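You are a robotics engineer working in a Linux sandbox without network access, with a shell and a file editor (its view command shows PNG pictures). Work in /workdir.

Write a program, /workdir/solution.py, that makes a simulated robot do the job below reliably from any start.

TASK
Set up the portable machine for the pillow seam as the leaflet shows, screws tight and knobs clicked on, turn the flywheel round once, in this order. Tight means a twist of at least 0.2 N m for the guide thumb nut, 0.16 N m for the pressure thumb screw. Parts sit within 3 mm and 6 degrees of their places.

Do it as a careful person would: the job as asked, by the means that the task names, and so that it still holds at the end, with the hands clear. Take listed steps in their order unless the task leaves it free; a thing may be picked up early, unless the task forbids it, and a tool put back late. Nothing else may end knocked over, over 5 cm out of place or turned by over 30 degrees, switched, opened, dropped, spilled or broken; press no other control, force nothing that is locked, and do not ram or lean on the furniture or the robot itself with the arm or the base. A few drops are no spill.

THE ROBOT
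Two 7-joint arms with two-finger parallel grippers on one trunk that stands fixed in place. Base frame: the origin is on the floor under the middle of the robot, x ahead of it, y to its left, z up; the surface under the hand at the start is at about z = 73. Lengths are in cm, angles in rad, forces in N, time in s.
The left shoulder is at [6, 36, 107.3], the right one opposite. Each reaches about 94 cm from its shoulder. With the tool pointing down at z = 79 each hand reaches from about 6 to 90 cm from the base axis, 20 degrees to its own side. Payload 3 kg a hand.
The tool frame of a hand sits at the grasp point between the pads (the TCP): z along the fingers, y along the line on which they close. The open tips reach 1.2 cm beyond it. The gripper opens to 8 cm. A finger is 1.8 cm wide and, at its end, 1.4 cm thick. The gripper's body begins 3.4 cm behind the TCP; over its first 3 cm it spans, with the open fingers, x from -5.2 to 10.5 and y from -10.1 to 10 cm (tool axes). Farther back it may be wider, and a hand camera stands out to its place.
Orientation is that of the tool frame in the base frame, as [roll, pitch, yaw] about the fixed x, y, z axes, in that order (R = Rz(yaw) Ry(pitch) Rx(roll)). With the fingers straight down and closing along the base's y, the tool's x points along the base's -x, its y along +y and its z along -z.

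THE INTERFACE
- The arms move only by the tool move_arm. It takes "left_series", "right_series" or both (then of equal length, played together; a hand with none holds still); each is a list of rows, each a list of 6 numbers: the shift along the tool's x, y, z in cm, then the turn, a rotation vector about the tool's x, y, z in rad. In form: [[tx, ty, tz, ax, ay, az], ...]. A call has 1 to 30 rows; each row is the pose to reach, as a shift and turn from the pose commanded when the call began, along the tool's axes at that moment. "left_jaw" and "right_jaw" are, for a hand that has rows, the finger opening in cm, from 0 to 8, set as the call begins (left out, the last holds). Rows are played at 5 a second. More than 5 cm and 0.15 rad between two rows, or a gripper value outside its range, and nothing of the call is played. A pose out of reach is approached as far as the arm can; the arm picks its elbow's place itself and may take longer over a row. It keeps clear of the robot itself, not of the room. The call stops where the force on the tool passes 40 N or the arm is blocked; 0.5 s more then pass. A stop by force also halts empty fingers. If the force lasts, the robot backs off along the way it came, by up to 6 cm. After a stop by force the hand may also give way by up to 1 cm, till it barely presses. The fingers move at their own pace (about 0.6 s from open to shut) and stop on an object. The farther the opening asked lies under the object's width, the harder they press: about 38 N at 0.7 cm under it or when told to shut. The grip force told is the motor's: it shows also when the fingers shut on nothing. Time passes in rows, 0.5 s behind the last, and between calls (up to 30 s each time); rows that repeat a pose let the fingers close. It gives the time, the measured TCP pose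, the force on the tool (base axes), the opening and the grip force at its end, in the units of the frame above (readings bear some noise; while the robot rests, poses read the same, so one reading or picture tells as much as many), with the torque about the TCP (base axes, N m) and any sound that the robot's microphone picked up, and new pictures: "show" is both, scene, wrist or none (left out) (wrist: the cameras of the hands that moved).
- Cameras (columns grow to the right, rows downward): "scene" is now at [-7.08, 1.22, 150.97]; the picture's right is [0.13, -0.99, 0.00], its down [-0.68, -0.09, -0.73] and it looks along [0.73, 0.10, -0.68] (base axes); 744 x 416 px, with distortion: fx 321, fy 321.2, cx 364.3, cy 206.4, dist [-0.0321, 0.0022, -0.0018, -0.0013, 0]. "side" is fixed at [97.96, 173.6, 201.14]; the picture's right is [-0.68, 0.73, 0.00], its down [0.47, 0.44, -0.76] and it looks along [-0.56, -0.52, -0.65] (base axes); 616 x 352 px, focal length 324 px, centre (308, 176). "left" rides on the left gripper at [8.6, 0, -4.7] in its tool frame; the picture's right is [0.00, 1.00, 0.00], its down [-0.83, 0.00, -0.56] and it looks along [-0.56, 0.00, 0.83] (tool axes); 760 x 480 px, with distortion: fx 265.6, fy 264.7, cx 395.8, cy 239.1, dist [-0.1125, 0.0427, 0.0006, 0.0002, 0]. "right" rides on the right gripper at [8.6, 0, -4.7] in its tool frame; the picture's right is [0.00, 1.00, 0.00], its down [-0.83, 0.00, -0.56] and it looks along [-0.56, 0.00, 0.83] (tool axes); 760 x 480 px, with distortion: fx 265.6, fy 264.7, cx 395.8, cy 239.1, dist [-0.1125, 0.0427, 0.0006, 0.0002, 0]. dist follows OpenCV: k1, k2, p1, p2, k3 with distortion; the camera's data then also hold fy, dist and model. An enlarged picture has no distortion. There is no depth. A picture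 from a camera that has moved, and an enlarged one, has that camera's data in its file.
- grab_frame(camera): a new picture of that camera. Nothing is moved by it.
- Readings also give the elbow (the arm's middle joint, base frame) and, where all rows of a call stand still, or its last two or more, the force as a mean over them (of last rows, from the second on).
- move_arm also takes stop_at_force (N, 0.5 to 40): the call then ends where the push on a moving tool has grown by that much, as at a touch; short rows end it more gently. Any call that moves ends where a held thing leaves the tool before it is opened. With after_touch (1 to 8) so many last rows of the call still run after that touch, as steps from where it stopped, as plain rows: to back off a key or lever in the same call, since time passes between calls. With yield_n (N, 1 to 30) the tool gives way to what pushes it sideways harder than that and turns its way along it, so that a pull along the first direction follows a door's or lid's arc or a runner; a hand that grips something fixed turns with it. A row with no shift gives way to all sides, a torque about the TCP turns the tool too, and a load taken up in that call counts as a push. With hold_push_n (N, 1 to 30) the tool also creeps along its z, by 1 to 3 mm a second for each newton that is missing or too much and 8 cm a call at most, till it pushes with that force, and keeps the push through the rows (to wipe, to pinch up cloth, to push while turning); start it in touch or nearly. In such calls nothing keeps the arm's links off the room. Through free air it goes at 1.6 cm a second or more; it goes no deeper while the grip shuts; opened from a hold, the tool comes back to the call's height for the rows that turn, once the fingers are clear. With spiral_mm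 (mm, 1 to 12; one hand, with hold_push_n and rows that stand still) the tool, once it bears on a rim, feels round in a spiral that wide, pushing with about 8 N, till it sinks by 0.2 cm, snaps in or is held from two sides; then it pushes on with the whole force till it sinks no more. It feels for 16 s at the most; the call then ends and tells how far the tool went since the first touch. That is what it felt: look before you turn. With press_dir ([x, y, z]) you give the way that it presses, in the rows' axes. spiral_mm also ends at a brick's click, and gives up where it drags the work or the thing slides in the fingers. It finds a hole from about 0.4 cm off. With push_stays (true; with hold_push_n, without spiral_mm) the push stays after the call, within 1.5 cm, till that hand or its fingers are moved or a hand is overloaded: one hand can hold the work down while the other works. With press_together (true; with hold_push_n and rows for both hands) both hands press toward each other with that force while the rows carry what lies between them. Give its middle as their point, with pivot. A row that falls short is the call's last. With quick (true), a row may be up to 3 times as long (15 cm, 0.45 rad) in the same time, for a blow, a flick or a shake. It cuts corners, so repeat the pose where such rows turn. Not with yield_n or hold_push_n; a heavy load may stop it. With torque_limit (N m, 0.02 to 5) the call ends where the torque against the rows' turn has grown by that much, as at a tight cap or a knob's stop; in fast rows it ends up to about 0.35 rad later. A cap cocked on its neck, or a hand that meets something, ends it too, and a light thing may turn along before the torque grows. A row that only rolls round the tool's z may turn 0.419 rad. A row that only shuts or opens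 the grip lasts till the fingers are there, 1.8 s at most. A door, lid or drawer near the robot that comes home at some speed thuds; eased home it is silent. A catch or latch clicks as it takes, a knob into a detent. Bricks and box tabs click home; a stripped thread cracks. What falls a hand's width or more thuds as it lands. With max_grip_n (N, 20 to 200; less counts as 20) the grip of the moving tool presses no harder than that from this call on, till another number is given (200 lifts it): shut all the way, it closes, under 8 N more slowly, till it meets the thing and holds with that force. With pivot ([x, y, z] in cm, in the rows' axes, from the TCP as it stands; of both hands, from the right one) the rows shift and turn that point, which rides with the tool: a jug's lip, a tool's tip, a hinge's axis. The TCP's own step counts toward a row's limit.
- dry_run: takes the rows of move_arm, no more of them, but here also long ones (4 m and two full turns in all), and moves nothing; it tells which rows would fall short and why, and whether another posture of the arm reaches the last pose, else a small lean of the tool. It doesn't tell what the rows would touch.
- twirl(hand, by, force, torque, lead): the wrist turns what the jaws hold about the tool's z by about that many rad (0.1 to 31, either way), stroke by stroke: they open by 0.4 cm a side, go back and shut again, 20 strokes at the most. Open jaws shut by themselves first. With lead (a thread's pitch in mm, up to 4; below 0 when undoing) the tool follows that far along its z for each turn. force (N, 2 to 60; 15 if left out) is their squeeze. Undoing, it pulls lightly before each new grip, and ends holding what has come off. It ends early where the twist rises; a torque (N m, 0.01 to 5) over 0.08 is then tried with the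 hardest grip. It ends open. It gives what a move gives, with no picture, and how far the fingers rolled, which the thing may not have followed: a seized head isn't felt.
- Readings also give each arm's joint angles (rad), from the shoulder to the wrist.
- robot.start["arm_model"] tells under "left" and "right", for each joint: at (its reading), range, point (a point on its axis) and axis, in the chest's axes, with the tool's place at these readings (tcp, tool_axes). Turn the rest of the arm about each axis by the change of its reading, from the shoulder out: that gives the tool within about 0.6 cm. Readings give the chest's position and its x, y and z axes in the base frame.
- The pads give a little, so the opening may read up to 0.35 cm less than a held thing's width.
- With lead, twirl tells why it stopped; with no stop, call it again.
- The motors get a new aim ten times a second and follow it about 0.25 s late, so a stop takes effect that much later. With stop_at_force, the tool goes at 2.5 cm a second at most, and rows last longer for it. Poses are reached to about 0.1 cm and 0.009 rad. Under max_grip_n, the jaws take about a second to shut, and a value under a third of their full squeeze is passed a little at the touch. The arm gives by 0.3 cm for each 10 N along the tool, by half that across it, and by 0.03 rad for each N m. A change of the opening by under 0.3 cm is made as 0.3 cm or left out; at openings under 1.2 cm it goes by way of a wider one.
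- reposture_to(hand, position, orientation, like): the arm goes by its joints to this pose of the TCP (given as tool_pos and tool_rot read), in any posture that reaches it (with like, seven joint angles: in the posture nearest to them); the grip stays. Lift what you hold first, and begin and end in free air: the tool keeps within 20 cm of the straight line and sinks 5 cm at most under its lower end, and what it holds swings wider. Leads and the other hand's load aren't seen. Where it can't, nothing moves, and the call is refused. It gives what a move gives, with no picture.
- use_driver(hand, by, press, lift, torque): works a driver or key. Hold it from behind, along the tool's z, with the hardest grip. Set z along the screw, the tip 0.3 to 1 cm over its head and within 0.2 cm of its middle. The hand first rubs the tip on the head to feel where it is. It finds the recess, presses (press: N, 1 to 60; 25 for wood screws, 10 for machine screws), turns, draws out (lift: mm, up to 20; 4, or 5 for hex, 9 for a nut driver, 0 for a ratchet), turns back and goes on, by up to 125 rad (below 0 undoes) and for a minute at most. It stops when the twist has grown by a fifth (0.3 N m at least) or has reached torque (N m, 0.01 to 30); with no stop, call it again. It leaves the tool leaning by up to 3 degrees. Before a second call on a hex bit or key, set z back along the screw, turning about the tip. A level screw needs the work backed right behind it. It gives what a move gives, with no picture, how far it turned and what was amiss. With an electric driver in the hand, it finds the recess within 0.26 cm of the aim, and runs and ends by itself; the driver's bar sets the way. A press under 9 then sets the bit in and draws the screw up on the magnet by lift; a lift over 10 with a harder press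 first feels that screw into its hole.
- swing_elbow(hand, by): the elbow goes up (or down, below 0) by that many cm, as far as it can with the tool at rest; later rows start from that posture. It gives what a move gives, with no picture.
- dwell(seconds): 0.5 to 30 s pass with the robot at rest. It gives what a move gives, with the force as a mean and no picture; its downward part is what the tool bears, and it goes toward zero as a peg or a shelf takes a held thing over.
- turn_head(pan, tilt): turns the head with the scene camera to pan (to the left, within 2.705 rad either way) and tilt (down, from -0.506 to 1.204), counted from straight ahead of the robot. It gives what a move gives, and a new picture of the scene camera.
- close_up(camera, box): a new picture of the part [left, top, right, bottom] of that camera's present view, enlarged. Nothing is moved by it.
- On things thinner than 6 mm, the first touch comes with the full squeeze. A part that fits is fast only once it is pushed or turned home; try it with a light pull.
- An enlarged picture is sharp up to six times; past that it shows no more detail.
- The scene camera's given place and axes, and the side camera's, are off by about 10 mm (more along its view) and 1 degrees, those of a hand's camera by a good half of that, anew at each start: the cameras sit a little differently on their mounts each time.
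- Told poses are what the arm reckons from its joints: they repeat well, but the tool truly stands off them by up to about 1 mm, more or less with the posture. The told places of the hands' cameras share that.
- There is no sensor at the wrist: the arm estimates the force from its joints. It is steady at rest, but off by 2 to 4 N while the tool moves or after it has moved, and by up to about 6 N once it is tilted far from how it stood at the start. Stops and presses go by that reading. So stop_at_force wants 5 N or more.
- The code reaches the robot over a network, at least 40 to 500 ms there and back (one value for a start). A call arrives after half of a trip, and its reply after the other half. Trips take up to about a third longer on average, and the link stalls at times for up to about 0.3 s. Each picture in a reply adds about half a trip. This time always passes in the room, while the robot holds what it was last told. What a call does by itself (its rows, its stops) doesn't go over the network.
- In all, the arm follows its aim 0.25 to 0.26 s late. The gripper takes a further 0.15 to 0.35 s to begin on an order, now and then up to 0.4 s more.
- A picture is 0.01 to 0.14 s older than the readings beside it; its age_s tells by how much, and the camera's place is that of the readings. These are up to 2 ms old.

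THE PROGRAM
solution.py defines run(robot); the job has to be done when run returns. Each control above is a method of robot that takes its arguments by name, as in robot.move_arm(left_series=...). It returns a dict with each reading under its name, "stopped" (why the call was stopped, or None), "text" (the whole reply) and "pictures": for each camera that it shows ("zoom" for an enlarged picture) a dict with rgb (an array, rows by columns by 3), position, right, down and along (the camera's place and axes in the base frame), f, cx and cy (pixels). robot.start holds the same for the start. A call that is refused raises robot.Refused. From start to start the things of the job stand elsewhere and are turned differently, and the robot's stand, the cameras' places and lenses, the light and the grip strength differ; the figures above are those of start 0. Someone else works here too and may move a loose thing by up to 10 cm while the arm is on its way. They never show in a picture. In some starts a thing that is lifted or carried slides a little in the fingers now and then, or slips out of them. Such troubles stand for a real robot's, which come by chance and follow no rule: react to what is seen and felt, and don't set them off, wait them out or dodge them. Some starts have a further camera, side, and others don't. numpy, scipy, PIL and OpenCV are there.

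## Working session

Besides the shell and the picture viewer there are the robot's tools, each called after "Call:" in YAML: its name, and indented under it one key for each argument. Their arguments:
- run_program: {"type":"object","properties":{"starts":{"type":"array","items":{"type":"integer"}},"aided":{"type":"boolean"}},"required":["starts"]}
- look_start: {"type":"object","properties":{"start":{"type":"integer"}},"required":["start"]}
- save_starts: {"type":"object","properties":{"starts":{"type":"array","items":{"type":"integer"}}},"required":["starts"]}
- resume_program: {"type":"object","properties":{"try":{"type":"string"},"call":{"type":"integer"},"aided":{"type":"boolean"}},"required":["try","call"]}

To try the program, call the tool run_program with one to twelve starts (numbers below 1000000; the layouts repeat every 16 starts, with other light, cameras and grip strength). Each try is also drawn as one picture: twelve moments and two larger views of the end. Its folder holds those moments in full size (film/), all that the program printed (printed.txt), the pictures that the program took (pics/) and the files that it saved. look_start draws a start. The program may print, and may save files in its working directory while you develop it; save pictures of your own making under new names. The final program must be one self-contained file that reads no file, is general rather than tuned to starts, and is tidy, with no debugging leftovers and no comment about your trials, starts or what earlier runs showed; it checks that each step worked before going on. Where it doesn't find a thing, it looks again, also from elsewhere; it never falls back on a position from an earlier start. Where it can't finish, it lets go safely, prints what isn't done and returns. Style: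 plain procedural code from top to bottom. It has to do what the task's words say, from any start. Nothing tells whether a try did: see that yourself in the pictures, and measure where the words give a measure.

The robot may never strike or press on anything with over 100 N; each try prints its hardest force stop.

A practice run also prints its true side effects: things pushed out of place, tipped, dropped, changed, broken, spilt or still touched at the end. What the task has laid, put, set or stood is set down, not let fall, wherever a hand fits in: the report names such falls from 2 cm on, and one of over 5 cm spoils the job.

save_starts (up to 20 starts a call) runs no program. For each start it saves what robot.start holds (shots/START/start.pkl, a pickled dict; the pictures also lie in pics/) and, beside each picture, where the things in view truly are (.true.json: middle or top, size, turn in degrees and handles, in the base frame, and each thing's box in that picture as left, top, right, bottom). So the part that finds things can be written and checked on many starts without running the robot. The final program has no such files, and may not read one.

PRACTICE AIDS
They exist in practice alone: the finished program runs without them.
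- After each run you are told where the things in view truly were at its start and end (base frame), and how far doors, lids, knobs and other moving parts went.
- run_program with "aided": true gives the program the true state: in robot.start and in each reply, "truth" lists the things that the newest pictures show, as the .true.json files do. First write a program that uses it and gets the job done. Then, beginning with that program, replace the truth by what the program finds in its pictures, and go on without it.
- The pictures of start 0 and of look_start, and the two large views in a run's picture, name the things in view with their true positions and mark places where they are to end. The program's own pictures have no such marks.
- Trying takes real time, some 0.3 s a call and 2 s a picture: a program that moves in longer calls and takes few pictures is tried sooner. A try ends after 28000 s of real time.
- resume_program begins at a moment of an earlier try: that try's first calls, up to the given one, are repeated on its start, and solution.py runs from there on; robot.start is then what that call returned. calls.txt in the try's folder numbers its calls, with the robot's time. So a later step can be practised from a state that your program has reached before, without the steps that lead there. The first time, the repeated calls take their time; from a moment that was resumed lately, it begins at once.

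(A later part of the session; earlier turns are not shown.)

```bash
cd /workdir; ls; wc -l src/*.py; ls runs | tail -20; ls dev
```

```text
dev
pics
runs
shots
solution.py
src
start0
summ.py
   90 src/10_head.py
  115 src/20_shapes.py
   86 src/22_models.py
   44 src/24_steps.py
   88 src/30_camera.py
   65 src/32_fit.py
  276 src/34_find.py
  132 src/40_arm.py
  311 src/42_plan.py
  148 src/50_move.py
   83 src/52_survey.py
  441 src/60_work.py
   52 src/90_run.py
 1931 total
029_start100
029_start105
029_start109
029_start96
029_start97
029_start99
030_start96
031_start96
032_start100
032_start105
032_start109
032_start114
032_start115
032_start117
032_start118
032_start122
032_start123
032_start124
032_start126
032_start97
base0.py
build.py
cal.pkl
cal5.pkl
calls.sh
debug.py
filt.py
large.pkl
lib.py
m5.npy
mach.pkl
mont.py
mot0.py
ortho.py
poses0.pkl
poses1.pkl
poses10.pkl
poses13.pkl
poses3.pkl
poses6.pkl
poses9.pkl
show.sh
sub.py
t1.py
t2.py
t3.py
t9.py
t_cal.py
t_col.py
t_dims.py
t_fit.py
t_flip.py
t_hand.py
t_large.py
t_leaf.py
t_mach.py
t_over.py
t_parts.py
t_plan.py
t_top.py
tools.py
```

```bash
cd /workdir; cat src/60_work.py src/90_run.py
```

```text
# ---------------------------------------------------------------- handling

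def refit_machine(views, spot):
    """Corrects the machine's pose by what the views show round a spot on it."""
    machine = now.poses["machine"]
    pose, share = fit(SHAPES["machine"], machine, views, (0.5, 0.5, 0.15, 0.05, 0.05, 1.0), machine @ frame(spot),
                      (0.5, 0.25, 0.12, 0.06), known_shapes("machine"), 9)
    log("machine %.2f" % share, to_twist(inverse(machine @ frame(spot)) @ pose @ frame(spot)) * DEG, err("machine", pose, spot))  # DEBUG
    keep(views, "machine", pose)  # DEBUG
    if share < 0.3:
        raise Setback("the machine is not where it was", "machine")
    place_machine(pose)


def around(pose, radius):
    return pose[:3, 3] + radius * np.array(list(product((-1, 1), (-1, 1), (-0.3, 0.5))))


def refit_part(name, expected, views):
    """Corrects the pose of a part that the hand is coming down on."""
    kept, new = fit_part(name, now.poses[name], views, FLAT), fit_resting(name, now.poses[name], views)
    pose = new[0] if new[1] > kept[1] + 0.08 else kept[0]
    sure = agreement(name, pose, views[-1:])
    log("seen %.2f" % sure, pose[:3, 3] - now.poses[name][:3, 3], err(name, pose)); keep(views[-1:], name, pose)  # DEBUG
    if sure < 0.4 or length(pose[:3, 3] - expected[:3, 3]) > 1:
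        raise Setback(f"the {name} is not where it was")
    now.poses[name] = pose


def close_on(name, approach):
    """Comes down on a thing, looking at it on the way, and grips it."""
    hand, grip, views = approach.hand, inverse(approach.part) @ approach.tool, []
    offsets = approach.offsets or (4 * UP,)
    now.poses[name] = approach.part
    travel(hand, approach.top, approach.posture)
    go(hand, shifted(approach.tool, offsets[-1] + 7 * UP), jaw=approach.opening)
    for route in (offsets[::-1], [0.5 * UP], None):
        if name == "machine":
            views.append(look(hand))
            refit_machine(views, (*HANDLE.at, 20))
        else:
            views.append(look_at(hand, carry(now.poses[name], skin(name))))
            refit_part(name, approach.part, views)
        if route:
            now.way_back[hand] = [shifted(now.poses[name] @ grip, offset) for offset in offsets]
            go(hand, *[shifted(now.poses[name] @ grip, offset) for offset in route], stop_at_force=12)
    settle(hand, shifted(now.poses[name] @ grip, 0.5 * UP))
    if not move(hand, shifted(tool(hand), -0.5 * UP), step=0.1, stop_at_force=8):
        go(hand, shifted(tool(hand), 0.05 * UP))
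    now.handled.add(name)
    now.load = grip_part(name, now.poses[name], approach)
    del now.poses[name]


def grip_part(name, pose, approach):
    """Shuts the fingers on the thing at this pose, and returns it as a load."""
    set_jaw(approach.hand, 0, {"machine": HARDEST, "felt": 20}.get(name, 40))
    held = inverse(tool(approach.hand)) @ pose
    held[1, 3] -= (held @ inverse(approach.part) @ approach.tool)[1, 3]
    load = SimpleNamespace(name=name, hand=approach.hand, held=held, width=approach.width, opening=approach.opening)
    log("gripped", opening(load.hand), approach.width)  # DEBUG
    if not holds(load):
        set_jaw(load.hand, load.opening)
        raise Setback(f"the fingers missed the {name}")
    return load


def holds(load):
    return abs(opening(load.hand) + 0.1 - load.width) < 0.35


def check_grip():
    if not holds(now.load):
        raise Setback(f"the {now.load.name} is not in the fingers")


def load_pose():
    return tool(now.load.hand) @ now.load.held


def refit_load(view):
    """Looks how the part now sits in the fingers. One view tells little about depth, so only a clear slide counts."""
    check_grip()
    load, view = now.load, SimpleNamespace(**{**vars(view), "load": []})
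    axes, others = frame(view.tool[:3, 3], yaw_of(view.tool @ frame(yaw=90))), known_shapes(load.name)
    firm = fit(SHAPES[load.name], load_pose(), [view], (0.005, 0.02, 0.1, 2, 0.003, 0.003), axes, (0.3, 0.15, 0.08), others)
    slid = fit(SHAPES[load.name], load_pose(), [view], (0.005, 0.5, 0.5, 10, 0.003, 0.003), axes, (0.8, 0.5, 0.3, 0.15, 0.08), others)
    pose, sure = slid if slid[1] > firm[1] + 0.1 else firm
    log("in hand %.2f %.2f" % (firm[1], slid[1]), to_twist(inverse(view.tool) @ pose @ inverse(load.held))[::2] * DEG[::2], err(load.name, pose)); keep([view], load.name, pose)  # DEBUG
    load.held = inverse(view.tool) @ pose


def let_go(wider=None):
    load = now.load
    now.poses[load.name] = load_pose()
    set_jaw(load.hand, wider or load.opening)
    now.load = None


def lower(pose):
    """Lowers the load gently toward a pose, till it bears on something. Returns how far above the pose it is."""
    hand = now.load.hand
    depth = load_pose()[2, 3] - pose[2, 3] + 0.15
    move(hand, shifted(tool(hand), -depth * UP), step=0.18, stop_at_force=7)
    log("lowered", load_pose()[:3, 3] - pose[:3, 3], now.readings[hand + "_ft_force"], err(now.load.name, load_pose()))  # DEBUG
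    return load_pose()[2, 3] - pose[2, 3]


def carry_to(approach, height):
    """Carries the load to this height over the approach's way in, keeping it low if the arm's posture allows."""
    withdraw(approach.hand)
    offsets = (0 * UP, *approach.offsets)
    way_in = [shifted(approach.tool, offset) for offset in (offsets[-1] + height * UP, *offsets[::-1])]
    route = low_route(way_in)
    log("route", None if route is None else (route[[0, -1], 2, 3] - now.table, len(route)))  # DEBUG
    if route is None:
        travel(approach.hand, approach.top, approach.posture)
    else:
        go(approach.hand, *route, step=2.6)
    go(approach.hand, way_in[0], step=3)
    log("posture", joints(approach.hand), follow(approach.hand, way_in[:1] * 3, approach.posture)[0][-1])  # DEBUG


def set_down(approach):
    hand, name = approach.hand, now.load.name
    carry_to(approach, 3)
    refit_load(look_at(hand, carry(load_pose(), skin(name))))
    go(hand, shifted(approach.part @ inverse(now.load.held), 0.7 * UP), stop_at_force=12)
    lower(approach.part)
    let_go(approach.opening)
    now.poses[name] = approach.part


def lift_load():
    withdraw(now.load.hand)
    refit_load(look_at(now.load.hand, carry(load_pose(), skin(now.load.name))))


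def move_machine():
    """Turns the machine so that its front faces the robot, unless it stands well as it is."""
    last, shut_in = choose_machine_place()
    if np.allclose(last, now.poses["machine"]):
        return
    for name in shut_in:
        now.subject = name
        take, put = plan_fetch(name, last)
        close_on(name, take)
        lift_load()
        set_down(put)
    now.subject = "machine"
    take, path = plan_machine_move(last, TRAVEL) or (None, None)
    if not take:
        raise Setback("there is no room to turn the machine")
    log("machine to", last[:3, 3], yaw_of(last), path[0, 2, 3] - now.table)  # DEBUG
    close_on("machine", take)
    del now.way_back[take.hand]
    tools = path @ inverse(now.load.held)
    go(take.hand, shifted(tool(take.hand), (tools[0, 2, 3] - take.tool[2, 3]) * UP), step=0.5)
    check_grip()
    go(take.hand, *shifted(tools, tool(take.hand)[:3, 3] - tools[0, :3, 3]), step=1.5, turn_rad=0.09)
    check_grip()
    move(take.hand, shifted(tool(take.hand), (last[2, 3] - path[0, 2, 3]) * UP), step=0.3)
    let_go(8)
    now.poses["machine"] = frame((*now.poses["machine"][:2, 3], now.table), yaw_of(now.poses["machine"]))
    views = []
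    for _ in range(2):
        go(take.hand, shifted(tool(take.hand), 7.5 * UP))
        views.append(look(take.hand))
    now.poses["machine"], share = fit(SHAPES["machine"], now.poses["machine"], views, (1, 1, 0.05, 0.01, 0.01, 3), None, (1.0, 0.5, 0.25))
    log("machine set %.2f" % share, err("machine"))  # DEBUG
    if share < 0.3:
        raise Setback("the machine is not where it was set")


def line_up(target, views):
    """Holds the load just over its seat. target is the seat in the machine's frame."""
    name, hand, way = now.load.name, now.load.hand, STEPS[now.load.name]
    views.append(look_at(hand, np.vstack([carry(load_pose(), skin(name)), around(seat_of(name), 3.2)])))
    refit_load(views[-1])
    refit_machine(views, way.seat)
    return shifted(now.poses["machine"] @ target, way.rise * UP)


def aim_for(pose):
    """The tool's pose that puts the load at this one. A round part's small lean is left as it is."""
    load = now.load
    exact = pose @ inverse(load.held)
    if is_round(load.name) and length(to_twist(inverse(exact) @ load.planned)[3:]) < 0.1:
        return shifted(load.planned, pose[:3, 3] - (load.planned @ load.held)[:3, 3])
    return exact


def hover(pose):
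    """Brings the load exactly to a pose."""
    hand = now.load.hand
    go(hand, aim_for(pose), stop_at_force=10)
    settle(hand, shifted(tool(hand), pose[:3, 3] - load_pose()[:3, 3]))


def press(force, **options):
    """Presses the load straight down and eases off again. Returns whether something was heard."""
    hand = now.load.hand
    move(hand, *[tool(hand)] * 8, hold_push_n=force, press_dir=(-UP @ tool(hand)[:3, :3]).tolist(), **options)
    log("pressed", force, load_pose()[:3, 3] - seat_of(now.load.name)[:3, 3], now.readings[hand + "_ft_force"], (now.readings["stopped"] or "")[29:55], [l[-22:] for l in now.readings["text"].splitlines() if not l.startswith(("left", "right", "chest", "head", "time", "truth", "stopped"))])  # DEBUG
    heard = bool(now.readings.get("heard"))
    ease(hand)
    return heard


def send_home():
    """Lowers the load onto its seat, feeling for it if need be. Returns whether it got there."""
    way = STEPS[now.load.name]
    end = shifted(seat_of(now.load.name), way.sinks * UP)
    gap = lower(end)
    if gap > (0.55 if way.push else 0.22):
        press(8, spiral_mm=3.5)
        gap = lower(end)
    if way.push:
        return press(way.push) or "knob" not in now.load.name and load_pose()[2, 3] - end[2, 3] < 0.4
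    return gap < 0.22


def seat(approach):
    """Carries the load to its seat, lines it up by sight and sends it home."""
    name, hand, way = now.load.name, approach.hand, STEPS[now.load.name]
    target = inverse(now.poses["machine"]) @ shifted(approach.part, -way.sinks * UP)
    now.load.planned = approach.tool
    axes, views = now.poses["machine"][:3, :3], []
    carry_to(approach, way.overview)
    over = shifted(now.poses["machine"] @ target, way.rise * UP)
    for height in (way.overview, 1):
        go(hand, shifted(aim_for(over), axes @ way.away + height * UP), step=3)
        over = line_up(target, views)
    now.way_back[hand] = [shifted(aim_for(over), axes[:, :count] @ way.away[:count]) for count in range(4)]
    go(hand, *now.way_back[hand][::-1], stop_at_force=10)
    for trial in ((0, 0), (0, 0.13), (0, -0.13), (0.13, 0), (-0.13, 0)):
        over = line_up(target, views)
        hover(shifted(over, axes[:, :2] @ trial))
        if send_home():
            return
        go(hand, aim_for(over), step=0.5)
    raise Setback(f"the {name} does not go home")


def release_twist(hand, width):
    """Opens the fingers with the arm at rest. Returns the clockwise twist, in N m, that they had held."""
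    held = now.readings[hand + "_ft_torque"][2]
    set_jaw(hand, width, HARDEST)
    return held - now.readings[hand + "_ft_torque"][2]


def tighten_nut(hand):
    """Runs the nut down in strokes with a leaning hand, as the machine's arm leaves no room for an upright one.

    Once the nut resists, the strokes get shorter, for a deeper and steeper grip.
    """
    axis, proofs = frame(tool(hand)[:3, 3]), 0
    through = move(hand, axis @ frame(yaw=-20) @ inverse(axis) @ tool(hand))
    for _ in range(70):
        twist = release_twist(hand, 3.3)
        log("stroke %.2f" % twist, now.readings[hand + "_ft_force"], on_machine("nut"), TRUTH and TRUTH["machine"]["centre"], TRUTH and TRUTH["machine"]["yaw"])  # DEBUG
        proofs += twist > TIGHT["nut"] + 0.04 or not through
        if proofs == 4:
            return
        yaws, tilt, tip, pace = ((20, -15), 21, -0.3, 0.06) if proofs or twist > 0.1 else ((38, -22), 31, -0.05, 0.13)
        first, last = (seat_of("nut") @ make_grip(0, (0, 0), 90 + yaw, tilt, tip)[0] for yaw in yaws)
        go(hand, first, turn_rad=0.145)
        set_jaw(hand, 0, HARDEST)
        check_grip()
        through = move(hand, last, turn_rad=pace, torque_limit=0.5) or "torque" not in now.readings["stopped"]
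    raise Setback("the nut does not come tight")


def tighten_screw(hand):
    for _ in range(6):
        reply = call("twirl", hand=hand, by=31, lead=1, torque=TIGHT["screw"] + 0.09, force=20)
        log([l for l in reply["text"].splitlines() if not l.startswith(("left", "right", "chest", "head", "time", "truth"))], reply[hand + "_ft_torque"], on_machine("screw"))  # DEBUG
        if "torque" in (reply["stopped"] or ""):
            return
    raise Setback("the screw does not come tight")


def fasten():
    """Tightens the load on its seat if it has a thread, lets go of it and looks whether it sits well."""
    name, hand, way = now.load.name, now.load.hand, STEPS[now.load.name]
    if name == "nut":
        tighten_nut(hand)
    if name == "screw":
        tighten_screw(hand)
    let_go()
    way_back = now.way_back.pop(hand)
    go(hand, shifted(tool(hand), (way.rise + 0.3) * UP), step=1)
    views = [look_at(hand, carry(seat_of(name), skin(name)))]
    go(hand, *way_back[1:], shifted(way_back[-1], way.overview * UP), step=2)
    views.append(look_at(hand, np.vstack([carry(seat_of(name), skin(name)), around(seat_of(name), 3.2)])))
    refit_machine(views[1:], way.seat)
    home = shifted(seat_of(name), -way.runs * UP)
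    pose, sure = fit(SHAPES[name], home, views, (0.12, 0.12, 0.4, 5, 5, 5), None, (0.4, 0.2, 0.1, 0.08), known_shapes(name))
    log("SEATED", name, "%.2f" % sure, to_twist(inverse(home) @ pose) * DEG, "true", on_machine(name)); keep(views, name, pose)  # DEBUG
    if sure < 0.2 or not is_seated(name, pose):
        raise Setback(f"the {name} does not sit in its place")


def wheel_mark(view):
    """The angle of the pale mark on the flywheel's face, from the top toward the front."""
    angles = np.arange(0, 360, 2)
    spokes = np.c_[0 * angles, -np.sin(np.radians(angles)), np.cos(np.radians(angles))]
    points = np.add(WHEEL, (1.15, 0, 0)) + spokes * np.reshape([1.4, 1.7, 2.0, 2.3], (-1, 1, 1))
    red = np.median(sample(view.image, project(view, carry(now.poses["machine"], points)))[..., 0], 0)
    peak = np.mean([np.roll(red, n) for n in range(-2, 3)], 0) - np.maximum(np.roll(red, 8), np.roll(red, -8))
    return angles[peak.argmax()]


def turn_flywheel():
    """Takes the flywheel by its rim and turns its top toward the front in strokes, till its mark has come round."""
    plan = plan_flywheel()
    if not plan:
        raise Setback("no hand reaches the flywheel")
    approach, first = plan
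    hand, out, views = approach.hand, 8 * now.poses["machine"][:3, 0], []
    park(hand)
    travel(hand, approach.top, approach.posture)
    for part in (1, 0.4, 0):
        go(hand, shifted(now.poses["machine"] @ first, part * out), jaw=8, stop_at_force=12)
        now.way_back[hand] = [shifted(now.poses["machine"] @ first, out)]
        views.append(look_at(hand, around(now.poses["machine"] @ first, 5)))
        refit_machine(views, WHEEL)
    now.mark = wheel_mark(views[-1]) if now.mark is None else now.mark
    for _ in range(8):
        mark = wheel_mark(look_at(hand, around(tool(hand), 4)))
        now.turned, now.mark = now.turned + (mark - now.mark + 120) % 360 - 120, mark
        log("wheel", mark, now.turned, now.readings[hand + "_ft_force"], now.readings[hand + "_ft_torque"])  # DEBUG
        if now.turned >= 364:
            return rise(hand)
        set_jaw(hand, 0, 25)
        move(hand, tool(hand) @ frame(yaw=-min(STROKE, 373 - now.turned)), turn_rad=0.1, torque_limit=0.9)
        log("turned", opening(hand), now.readings[hand + "_ft_force"], now.readings[hand + "_ft_torque"])  # DEBUG
        set_jaw(hand, 8)
        go(hand, now.poses["machine"] @ first)
    raise Setback("the flywheel does not turn round")


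def hand_over(give, receive):
    """Passes the load to the other hand in the air."""
    name, grip, views = now.load.name, inverse(receive.part) @ receive.tool, []
    carry_to(give, 0)
    swing_to(receive.hand, receive.top, receive.posture)
    now.way_back = {way.hand: [shifted(way.tool, way.offsets[0])] for way in (give, receive)}
    go(give.hand, give.part @ inverse(now.load.held), step=2)
    pose, giver = load_pose(), placed(hand_shapes(give.width), tool(give.hand))
    for back in (16, 6, 2.5):
        go(receive.hand, pose @ grip @ frame(-back * UP), jaw=receive.opening, step=2.5)
        views.append(look_at(receive.hand, carry(pose, skin(name))))
        pose, sure = fit(SHAPES[name], pose, views, (0.25, 0.25, 0.25, 2, 2, 2), None, (0.5, 0.25, 0.12), giver)
        log("offered %.2f" % sure, pose[:3, 3] - load_pose()[:3, 3], err(name, pose)); keep(views[-1:], name, pose)  # DEBUG
    if sure < 0.25:
        raise Setback(f"the {name} is not where the {give.hand} hand should hold it")
    go(receive.hand, pose @ grip, step=0.3, stop_at_force=10)
    taken = grip_part(name, pose, receive)
    log("both", now.readings["left_ft_force"], now.readings["right_ft_force"])  # DEBUG
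    set_jaw(give.hand, give.opening)
    now.load = taken
    withdraw(give.hand)
    withdraw(receive.hand)
    park(give.hand)


def set_upright(name):
    """Stands a part up again. A round one on its side is tipped up by one hand; others pass from hand to hand."""
    if is_round(name) and now.poses[name][2, 2] > -0.5:
        take, put = plan_move(name, all_round_grips(name), leans=(0, 12))
        log("plan up", name, descr(take), descr(put))  # DEBUG
        close_on(name, take)
        lift_load()
    else:
        take, give, receive = plan_handover(name)
        log("plan over", name, descr(take), descr(give), descr(receive))  # DEBUG
        close_on(name, take)
        lift_load()
        hand_over(give, receive)
        put = plan_put_aside()
    set_down(put)
    find_again(name)


def take_at_seat(name):
    """Grips a part that is on its seat but not yet fast, and pushes it home if it is a push fit."""
    way = STEPS[name]
    offsets = way.rise * UP, way.rise * UP + now.poses["machine"][:3, :3] @ way.away
    takes = approaches(name, now.poses[name], seating_grips(name), offsets)
    if not takes:
        raise Setback(f"no hand reaches the {name}")
    close_on(name, max(takes.values(), key=lambda take: take.merit))
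    if way.push:
        press(way.push)


def bring_to_seat(name):
    """Does the next thing that a part needs on its way to its seat. Returns whether it is then fast there."""
    way, pose = STEPS[name], now.poses[name]
    if is_seated(name, pose):
        if way.push or way.runs:
            take_at_seat(name)
            fasten()
        return True
    if pose[2, 2] < 0.7 and name != "pin":
        set_upright(name)
        return False
    take, put, direct = plan_transfer(name)
    log("plan", name, descr(take), descr(put), direct)  # DEBUG
    close_on(name, take)
    lift_load()
    if direct:
        seat(put)
        fasten()
    else:
        set_down(put)
    return direct


def mount(name):
    if not any(bring_to_seat(name) for _ in range(5)):
        raise Setback(f"no grip on the {name} suits its place")
    now.poses[name] = shifted(seat_of(name), -STEPS[name].runs * UP)
    now.fitted.append(name)


def free_hands():
    """Sets down whatever is held and takes the hands up."""
    if now.load and holds(now.load):
        if now.load.name == "machine":
            move(now.load.hand, shifted(tool(now.load.hand), (now.table - load_pose()[2, 3]) * UP), step=0.3)
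        elif not is_seated(now.load.name, load_pose()):
            park(other(now.load.hand))
            set_down(plan_put_aside())
    if now.load:
        let_go()
    for hand in HANDS:
        rise(hand)


# ---------------------------------------------------------------- the job

def begin(robot):
    vars(now).update(robot=robot, tools={}, table=73.0, poses={}, load=None, first={}, way_back={},
                     fitted=[], handled=set(), subject=None, mark=None, turned=0,
                     mount_error=dict.fromkeys(HANDS, frame()), tool_error=dict.fromkeys(HANDS, frame()),
                     wood=dict.fromkeys(HANDS, np.zeros(3)))
    note_readings(robot.start)
    now.arms = {hand: read_arm(robot.start, hand) for hand in HANDS}
    for hand in HANDS:
        picture = robot.start["pictures"][hand]
        view = make_view(picture, hand, 8)
        now.first[hand] = SimpleNamespace(mount=inverse(tool(hand)) @ view.told, lens=view.lens,
                                          dist=np.array(picture.get("dist", [0.0] * 5)), size=np.array(view.image.shape[1::-1]))


def carry_out(task):
    """Does one step of the job. After a setback it frees the hands, looks again and tries anew. Returns whether it worked."""
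    part = now.subject = task if task in STEPS else None
    lost = None if part in now.poses else part
    for _ in range(10):
        try:
            free_hands()
            if lost:
                find_again(lost)
            now.subject = part
            {"survey": survey, "machine": move_machine, "flywheel": turn_flywheel}.get(task, lambda: mount(task))()
            return True
        except (Setback, now.robot.Refused) as setback:
            print(f"{task}: {setback.args[0]}")
            log("SETBACK", setback)  # DEBUG
            lost = "machine" if "machine" in setback.args else now.subject or lost
    return False


def run(robot):
    if not restore(robot): begin(robot)  # DEBUG
    # FINAL begin(robot)
    tasks = ["survey", "machine", *STEPS, "flywheel"]
    # FINAL while tasks and carry_out(tasks[0]):
    while tasks and (checkpoint(tasks[0]) or carry_out(tasks[0])):  # DEBUG
        del tasks[0]
    try:
        free_hands()
        for hand in HANDS:
            park(hand)
    except (Setback, robot.Refused) as setback:
        print(f"The hands are not clear: {setback.args[0]}")
    print(f"Not done: {', '.join(tasks)}." if tasks else "The machine is set up and its flywheel turned round once.")
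    final_look()  # DEBUG
```

```bash
cd /workdir; cat src/22_models.py src/24_steps.py src/50_move.py; cat dev/show.sh dev/calls.sh
```

```text
def knob_shapes(colour):
    return [drum(1.6, (0.12, 1.6), colour, bevel=0.22), drum(1.51, (0, 0.12), colour),
            drum(1.09, (1.6, 1.6)), drum(0.93, (1.6, 1.6)), drum(0.38, (0, 0.9))]


def tray_shapes(x, y):
    rims = [block((-x, x), (y - 0.5, y), (0, 1.3), "beige"), block((x - 0.5, x), (-y, y), (0, 1.3), "beige")]
    return [block((0.5 - x, x - 0.5), (0.5 - y, y - 0.5), (0, TRAY_FLOOR), "beige"), *rims, *placed(rims, frame(yaw=180))]


# The machine's frame has x toward the flywheel and y away from its front; every origin is the middle of the foot.
WELL, STUD, WHEEL = (-9.35, -3.26), (-3.28, -4.84), (19.25, 1.9, 16.8)
PRESSURE, TENSION, WIDTH, STUB, WINDER = [(x, 1.9) for x in (-9.85, -4.1, 1.89, 8.3, 14.58)]
TRAYS, TRAY_FLOOR, LEAFLET_LEAN, PIN_LEAN = ("wide tray", "narrow tray"), 0.7, 30, 99
SHAPES = {
    "machine": [
        drum(1.74, (4.0, 4.55), None, WELL),
        block((-11.95, -6.75), (-5.15, -1.37), (4.55, 5.3)),
        block((-17.8, 17.8), (-6.95, 6.95), (0, 1.47), "teal"),
        block((-13.33, 17.78), (-6.94, 6.94), (1.47, 5.3), "slate"),
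        block((-12.05, 17.3), (-1.2, 4.98), (15.4, 20.5), "white", 0.35),
        block((-12.05, -6.65), (-1.2, 4.98), (11.4, 16.0), "white", 0.35),
        block((10.85, 17.3), (-1.2, 4.98), (4.0, 16.0), "white", 0.35),
        *placed([drum(3.15, (-1.2, 1.15), "teal", bevel=0.46)], frame(WHEEL, pitch=90)),
        *placed([drum(1.9, (1.2, 2.05), "teal", bevel=0.24)], frame((14.55, 0, 12.6), roll=90)),
        block((-10.06, -8.65), (0.43, 3.53), (6.9, 7.0), "steel"),
        drum(0.25, (7.0, 11.3), "steel", (-9.38, 2.85)),
        drum(0.25, (5.3, 5.77), "steel", (-7.44, -0.05), 0.1),
        drum(0.25, (5.3, 5.77), "steel", (-11.24, -6.24), 0.1),
        drum(0.25, (5.3, 6.1), "steel", (-5.27, -4.84), 0.1),
        drum(0.29, (5.3, 7.9), "steel", STUD, 0.1),
        drum(0.34, (1.47, 3.15), "steel", (-15.6, -4.0), 0.1),
        drum(0.34, (1.47, 3.15), "steel", (-15.6, 4.0), 0.1),
        drum(0.29, (20.5, 21.85), "steel", PRESSURE, 0.04),
        drum(0.33, (20.5, 21.4), "steel", TENSION, 0.12),
        drum(0.33, (20.5, 21.4), "steel", WIDTH, 0.12),
        drum(0.33, (20.5, 21.4), "steel", STUB, 0.12),
        drum(0.25, (20.83, 22.45), "steel", WINDER, 0.1),
        drum(0.8, (20.5, 20.83), "steel", WINDER),
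        drum(0.43, (20.5, 21.8), "slate", (16.24, 2.9), 0.03)],
    "mat": [block((-21.0, 21.0), (-26.0, 26.0), (0, 0), "mat")],
    "wall": [block((-90, 90), (-90, -80.5), (0, 150), "white")],    # in the mat's frame
    "basket": [block((-10.7, 10.7), (-9.8, 9.8), (0, 5.9), "brown")],
    "leaflet": placed([block((0, 0.2), (-24, 24), (0, 38.0), "white")], frame(pitch=LEAFLET_LEAN)),
    "wide tray": tray_shapes(15.3, 9.85),
    "narrow tray": tray_shapes(15.3, 8.25),
    "case": [drum(1.7, (0, 1.35), "black"), drum(1.1, (0.2, 1.1)), drum(1.25, (1.1, 1.35))],
    "bobbin": [drum(1.02, (1.05, 1.15), "white"), drum(0.96, (0.08, 1.05), "orange"), drum(1.02, (0, 0.08), "white"),
               drum(0.31, (0, 1.15))],
    "plate": [block((-2.8, 2.8), (-5.3, 5.3), (0, 0.5), "steel"), block((-1.7, 1.7), (-3.4, 0.0), (0, 0.5)),
              drum(0.32, (0, 0.5), None, (1.9, 1.5)), drum(0.32, (0, 0.5), None, (-1.9, -4.7))],
    "cover": [block((-1.95, 1.95), (-1.95, 1.95), (0.5, 0.68), "sky"), block((-1.6, 1.6), (-1.6, 1.6), (0, 0.5), "sky"),
              block((-1.07, 1.07), (-0.28, 0.28), (0.68, 1.58), "sky")],
    "guide": [block((-1.28, 3.17), (-3.57, -0.85), (0, 1.0), "olive"),
              block((-1.28, -0.37), (-0.85, 3.57), (0, 1.0), "olive"),
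              block((-3.17, -1.28), (1.65, 3.57), (0.55, 1.22), "olive"),
              drum(0.33, (0, 1.0), None, (-0.42, -2.2)), drum(0.37, (0, 1.0), None, (1.58, -2.2))],
    "nut": [drum(1.28, (0.3, 1.4), "steel", bevel=0.04), drum(0.75, (0, 0.3), "steel"), drum(0.33, (0, 1.4)), drum(0.75, (0, 0))],
    "extension": [block((-2.13, 2.13), (-6.97, 6.97), (0, 3.78), "slate"),
                  drum(0.42, (0, 1.7), None, (0, -4.0)), drum(0.42, (0, 1.7), None, (0, 4.0))],
    "width knob": knob_shapes("red"),
    "tension knob": knob_shapes("teal"),
    "screw": [drum(1.31, (0.15, 1.7), "steel", bevel=0.22), drum(1.18, (0, 0.15), "steel"), drum(0.43, (0, 1.3))],
    "spare bobbin": [drum(1.02, (1.08, 1.15), "blue"), drum(0.42, (0.07, 1.08), "blue"), drum(1.02, (0, 0.07), "blue"),
                     drum(0.31, (0, 1.15))],
    "pin": [drum(1.17, (0, 1.2), "white", bevel=0.14), drum(0.3, (1.2, 6.9), "white", bevel=0.12), drum(0.39, (0, 0.9))],
    "felt": [drum(1.59, (0, 0.38), "green"), drum(0.37, (0, 0.38))],
    "spool": [drum(1.3, (4.14, 4.38), "cream"), drum(1.22, (0.25, 4.14), "orange"), drum(1.3, (0, 0.25), "cream"),
              drum(0.36, (0, 4.38))],
    "cap": [drum(1.46, (0, 1.3), "yellow", bevel=0.15), drum(0.36, (0, 1.0))],
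}

# Log ratios of red and blue to green and log brightness, against the table's wood; then how much each may vary.
COLOURS = {
    "mat": (-0.47, 0.10, -0.62, 0.14, 0.07, 0.45), "beige": (-0.05, 0.06, -0.12, 0.03, 0.04, 0.45),
    "green": (-0.55, -0.14, -0.55, 0.2, 0.12, 0.55), "cream": (-0.10, 0.13, 0.3, 0.04, 0.05, 0.4),
    "orange": (0.55, -0.38, -0.7, 0.3, 0.25, 0.7), "blue": (-0.45, 0.58, -0.25, 0.25, 0.19, 0.7),
    "teal": (-0.42, 0.28, -0.5, 0.17, 0.09, 0.7), "red": (0.68, 0.16, -0.57, 0.35, 0.14, 0.7),
    "yellow": (0.05, -0.7, -0.15, 0.13, 0.38, 0.6), "black": (-0.12, 0.24, -1.05, 0.08, 0.1, 0.65),
    "slate": (-0.155, 0.29, -0.35, 0.06, 0.07, 0.7), "white": (-0.12, 0.21, 0.25, 0.06, 0.09, 0.65),
    "steel": (-0.12, 0.22, 0.0, 0.07, 0.11, 0.85), "sky": (-0.23, 0.30, 0.22, 0.08, 0.08, 0.45),
    "olive": (-0.103, 0.09, -0.35, 0.03, 0.07, 0.8), "brown": (0.09, -0.14, -0.55, 0.07, 0.1, 0.5),
    "fabric": (0.25, 0.15, -0.3, 0.3, 0.2, 0.7),
}


def step(seat, width, tips, tilts=(0,), at=(0, 0), rise=1.2, away=(0, 0, 0), sinks=0.0, push=0, runs=0.0, facing=90, other=None):
    """How a part is held and fitted.

    seat: its foot on the machine. width: across the grip. tips: heights of the fingertips over its foot, the best
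    first. tilts: leans of the hand that fit in at the seat. at: the spot between the fingers. rise: the height over
    the seat at which it clears what it goes on. away: whence it is brought there. sinks: how far it slides home by
    itself once the fingers have met the machine. push: the force that sends it home. runs: how far it then runs down
    its thread. facing: the hand's yaw on it. other: width, at, facing and tip of a further grip.
    """
    overview = 7 if any(away) else 3.5      # from this much higher the seat is looked at
    return SimpleNamespace(**locals())


FRONT = (0, -5, 1)
STEPS = {
    "case": step((*WELL, 3.95), 3.4, (0.8,), (34,), rise=1.7, away=FRONT, sinks=0.55),
    "bobbin": step((*WELL, 4.1), 2.04, (0.6,), (34,), rise=1.55, away=FRONT, sinks=0.6),
    "plate": step((-9.34, -1.55, 5.3), 5.6, (-0.1, 0.08), (34, 31), (0, -1.9), 0.78, (-1.2, -6, 0), 0.1),
    "cover": step((*WELL, 5.3), 2.14, (0.98,), (34,), rise=0.85, away=FRONT),
    "guide": step((-4.85, -2.64, 5.3), 4.45, (0.15,), (22, 30), (0.92, -2.2), 2.95, FRONT, 0.55, other=(2.72, (1.0, -2.2), 0, 0.15)),
    "nut": step((*STUD, 6.8), 2.56, (0.3,), (28,), rise=1.45, away=FRONT, runs=0.5),
    "extension": step((-15.6, 0, 1.5), 4.26, (3.1,), (20, 28), (0, -2.0), 4.2, (-2, -4, 0), 1.2),
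    "width knob": step((*WIDTH, 20.5), 3.16, (0.25,), (0, 15), push=28),
    "tension knob": step((*TENSION, 20.5), 3.16, (0.25,), (0, 15), push=28),
    "screw": step((*PRESSURE, 21.45), 2.56, (0.35,), rise=0.8, runs=0.9),
    "spare bobbin": step((*WINDER, 20.83), 2.04, (0.1,), (0, 15), rise=2.0),
    "pin": step((*STUB, 20.5), 2.36, (0.15,), (50, 65, 80, -80), push=28, other=(0.6, (0, 0), 90, 1.9)),
    "felt": step((*STUB, 21.7), 3.18, (-0.4, 0.08), (30, -35), rise=6.1),
    "spool": step((*STUB, 22.08), 2.6, (2.9,), (0, 15), rise=5.7),
    "cap": step((*STUB, 26.46), 2.92, (0.2,), (0, 15), rise=1.3),
}
SEARCH_ORDER = ("extension", "spool", "cap", "width knob", "tension knob", "felt", "spare bobbin", "case", "cover", "plate",
                "guide", "bobbin", "pin", "nut", "screw")    # the plainest to see first
REVERSIBLE = ("bobbin", "spare bobbin", "felt", "spool")    # either end may be up
HANDLE = step(None, 6.18, (17.1,), (0, 12, -12), (4.5, 1.9), facing=0)    # the machine is carried by its arm
TIGHT = {"nut": 0.2, "screw": 0.16}    # N m
HARDEST = 200   # no limit to the grip
GIVE = (0.015, 0.015, 0.028)    # how far the arm gives for each newton
SLACK = 0.7     # the fingers open at least this much wider than a part
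STROKE = 95     # the flywheel is turned by this much with one grip
PARKED = {"left": (32, 64), "right": (36, -34)}    # where a hand waits while the other works
TRAVEL = 34     # the hands cross the table at this height


# ---------------------------------------------------------------- moving and looking

def call(control, **arguments):
    reply = getattr(now.robot, control)(**arguments)
    now.calls += 1  # DEBUG
    if "left_tool_pos" in reply:
        note_readings(reply)
        if control != "move_arm" and reply.get("stopped"): log("!! stop", control, reply["stopped"][:90])  # DEBUG
        if reply.get("heard") or [k for k in reply if "reach" in k or "leant" in k]: log("!!", control, reply.get("heard"), [k for k in reply if "reach" in k or "leant" in k])  # DEBUG
    return reply


def note_readings(reply):
    now.readings = reply
    for hand in HANDS:
        roll, pitch, yaw = np.degrees(reply[hand + "_tool_rot"])
        now.tools[hand] = frame(reply[hand + "_tool_pos"], yaw, pitch, roll) @ now.tool_error[hand]


def tool(hand):
    return now.tools[hand]


def joints(hand):
    return np.array(now.readings[hand + "_joint angles"])


def opening(hand):
    return now.readings[hand + "_grip_width"]


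def move(hand, *poses, step=4.0, turn_rad=0.13, jaw=None, **options):
    """Moves the tool through the poses. Returns whether it got there without a stop."""
    start, told = tool(hand), inverse(now.tool_error[hand])
    path = [pose for first, last in zip((start,) + poses, poses) for pose in between(first, last, step, turn_rad)]
    path += [poses[-1]] * 2
    if jaw is not None:
        options[hand + "_jaw"] = float(np.clip(jaw, 0, 8))
    while path:
        rows, path = path[:30], path[30:]
        options[hand + "_series"] = [to_twist(inverse(start @ told) @ pose @ told).tolist() for pose in rows]
        if call("move_arm", **options)["stopped"]:
            log("stopped", now.readings["stopped"][11:60], now.readings[hand + "_ft_force"], "short by", rows[-1][:3, 3] - tool(hand)[:3, 3])  # DEBUG
            return False
        start = rows[-1]
    return True


def go(hand, *poses, **options):
    if not move(hand, *poses, **options):
        raise Setback(f"the {hand} hand met something on its way")


def settle(hand, pose):
    """Takes out what is left between the tool's position and that of the pose."""
    for _ in range(3):
        left = pose[:3, 3] - tool(hand)[:3, 3]
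        if length(left) > 0.035:
            go(hand, shifted(tool(hand), left))


def ease(hand):
    """Gives way to whatever still pushes on the tool."""
    force = np.array(now.readings[hand + "_ft_force"])
    if length(force) > 8:
        move(hand, shifted(tool(hand), force * GIVE))


def set_jaw(hand, width, force=40):
    """A stop by force halts the fingers, so the order is then given again."""
    if not any(move(hand, *[tool(hand)] * 3, jaw=width, max_grip_n=force) for _ in range(3)):
        raise Setback(f"the {hand} fingers are held up")


def withdraw(hand):
    """Takes the hand back out the way it came."""
    if hand in now.way_back:
        go(hand, *now.way_back.pop(hand), step=1.2)


def rise(hand):
    withdraw(hand)
    if height_of(tool(hand)) < TRAVEL - 3:
        go(hand, *way_up(hand), step=3)


def reposture(hand, pose, posture):
    try:
        return call("reposture_to", hand=hand, position=pose[:3, 3].tolist(), like=posture.tolist(),
                    orientation=angles_of(pose).tolist())
    except now.robot.Refused:
        log("reposture refused", np.array(now.readings[hand + "_joint angles"]), posture)  # DEBUG
        return None


def swing_to(hand, pose, posture=None):
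    """Takes the arm over the table, by its joints, to a pose at the travel height."""
    rise(hand)
    posture = postures_for(hand, pose[None])[0] if posture is None else posture
    if not reposture(hand, pose, posture):
        path = arm_frames(hand, np.linspace(joints(hand), posture, 10)[1:-1])[0]
        path[:, 2, 3] = np.maximum(path[:, 2, 3], pose[2, 3])
        go(hand, *path, pose)
        reposture(hand, pose, posture)
    if abs(now.readings[hand + "_joint angles"] - posture).max() > 0.15: log("swing off", now.readings[hand + "_joint angles"], posture, now.readings["stopped"])  # DEBUG
    if length(tool(hand)[:3, 3] - pose[:3, 3]) > 2:
        raise Setback(f"the {hand} hand met something on its way")


def park(hand):
    pose = pointing_down((*PARKED[hand], now.table + TRAVEL))
    if length(tool(hand)[:3, 3] - pose[:3, 3]) > 2:
        swing_to(hand, pose)


def travel(hand, pose, posture=None):
    park(other(hand))
    swing_to(hand, pose, posture)


def look(hand, box=None):
    reply = call("close_up", camera=hand, box=box) if box else call("grab_frame", camera=hand)
    view = make_view(reply["pictures"]["zoom" if box else hand], hand, round(opening(hand), 1))
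    view.tool = now.tools[hand] = view.told @ inverse(now.first[hand].mount) @ now.tool_error[hand]
    if now.load and now.load.hand == hand:
        view.load = placed(solids(now.load.name), now.load.held)
    return view


def look_at(hand, points):
    """An enlarged view of the points."""
    first = now.first[hand]
    seen = carry(inverse(tool(hand) @ first.mount @ now.mount_error[hand]), points)
    slopes = np.clip(seen[:, :2] / np.maximum(seen[:, 2:], 1), -1.5, 1.5)
    pixels = cv2.projectPoints(np.c_[slopes, np.ones(len(seen))], np.zeros(3), np.zeros(3), first.lens, first.dist)[0][:, 0]
    half = first.size / 2 * np.clip(np.max((np.ptp(pixels, axis=0) + 24) / first.size), 0.22, 1)
    centre = np.clip((pixels.min(0) + pixels.max(0)) / 2, half, first.size - half)
    return look(hand, np.r_[centre - half, centre + half].astype(int).tolist())


def look_all_round(hand):
    """A whole view and four enlarged ones that tile it."""
    call("dwell", seconds=0.5)
    width, height = now.first[hand].size
    return [look(hand)] + [look(hand, [int(x * width), int(y * height), int((x + 0.4) * width), int((y + 0.4) * height)])
                           for x, y in product((0.12, 0.52), (0, 0.29))]


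#!/bin/bash
# usage: show.sh run_start from_step [pattern]
sed -n "/===== $2/,\$p" /workdir/runs/$1/log.txt | grep -E "${3:-plan|SEATED|SETBACK|lowered|!!|refused|pressed|machine to}" | sed -E 's/stopped in row [0-9]+ \((left|right) hand\): //; s/; the commanded pose is now the measured one//; s/the (left|right) tool went since the first touch//; s/  +/ /g; s/\[ /[/g; s/ \]/]/g' | cut -c1-${W:-170}
#!/bin/bash
# usage: calls.sh run from to [regex]
awk -v a=$2 -v b=$3 '{n=substr($1,2)+0} n>=a && n<=b' /workdir/runs/$1/log.txt | grep -E "${4:-.}" | sed -E 's/stopped in row [0-9]+ \((left|right) hand\): //; s/; the commanded pose is now the measured one//; s/  +/ /g; s/\[ /[/g; s/ \]/]/g' | cut -c1-${W:-150}
```

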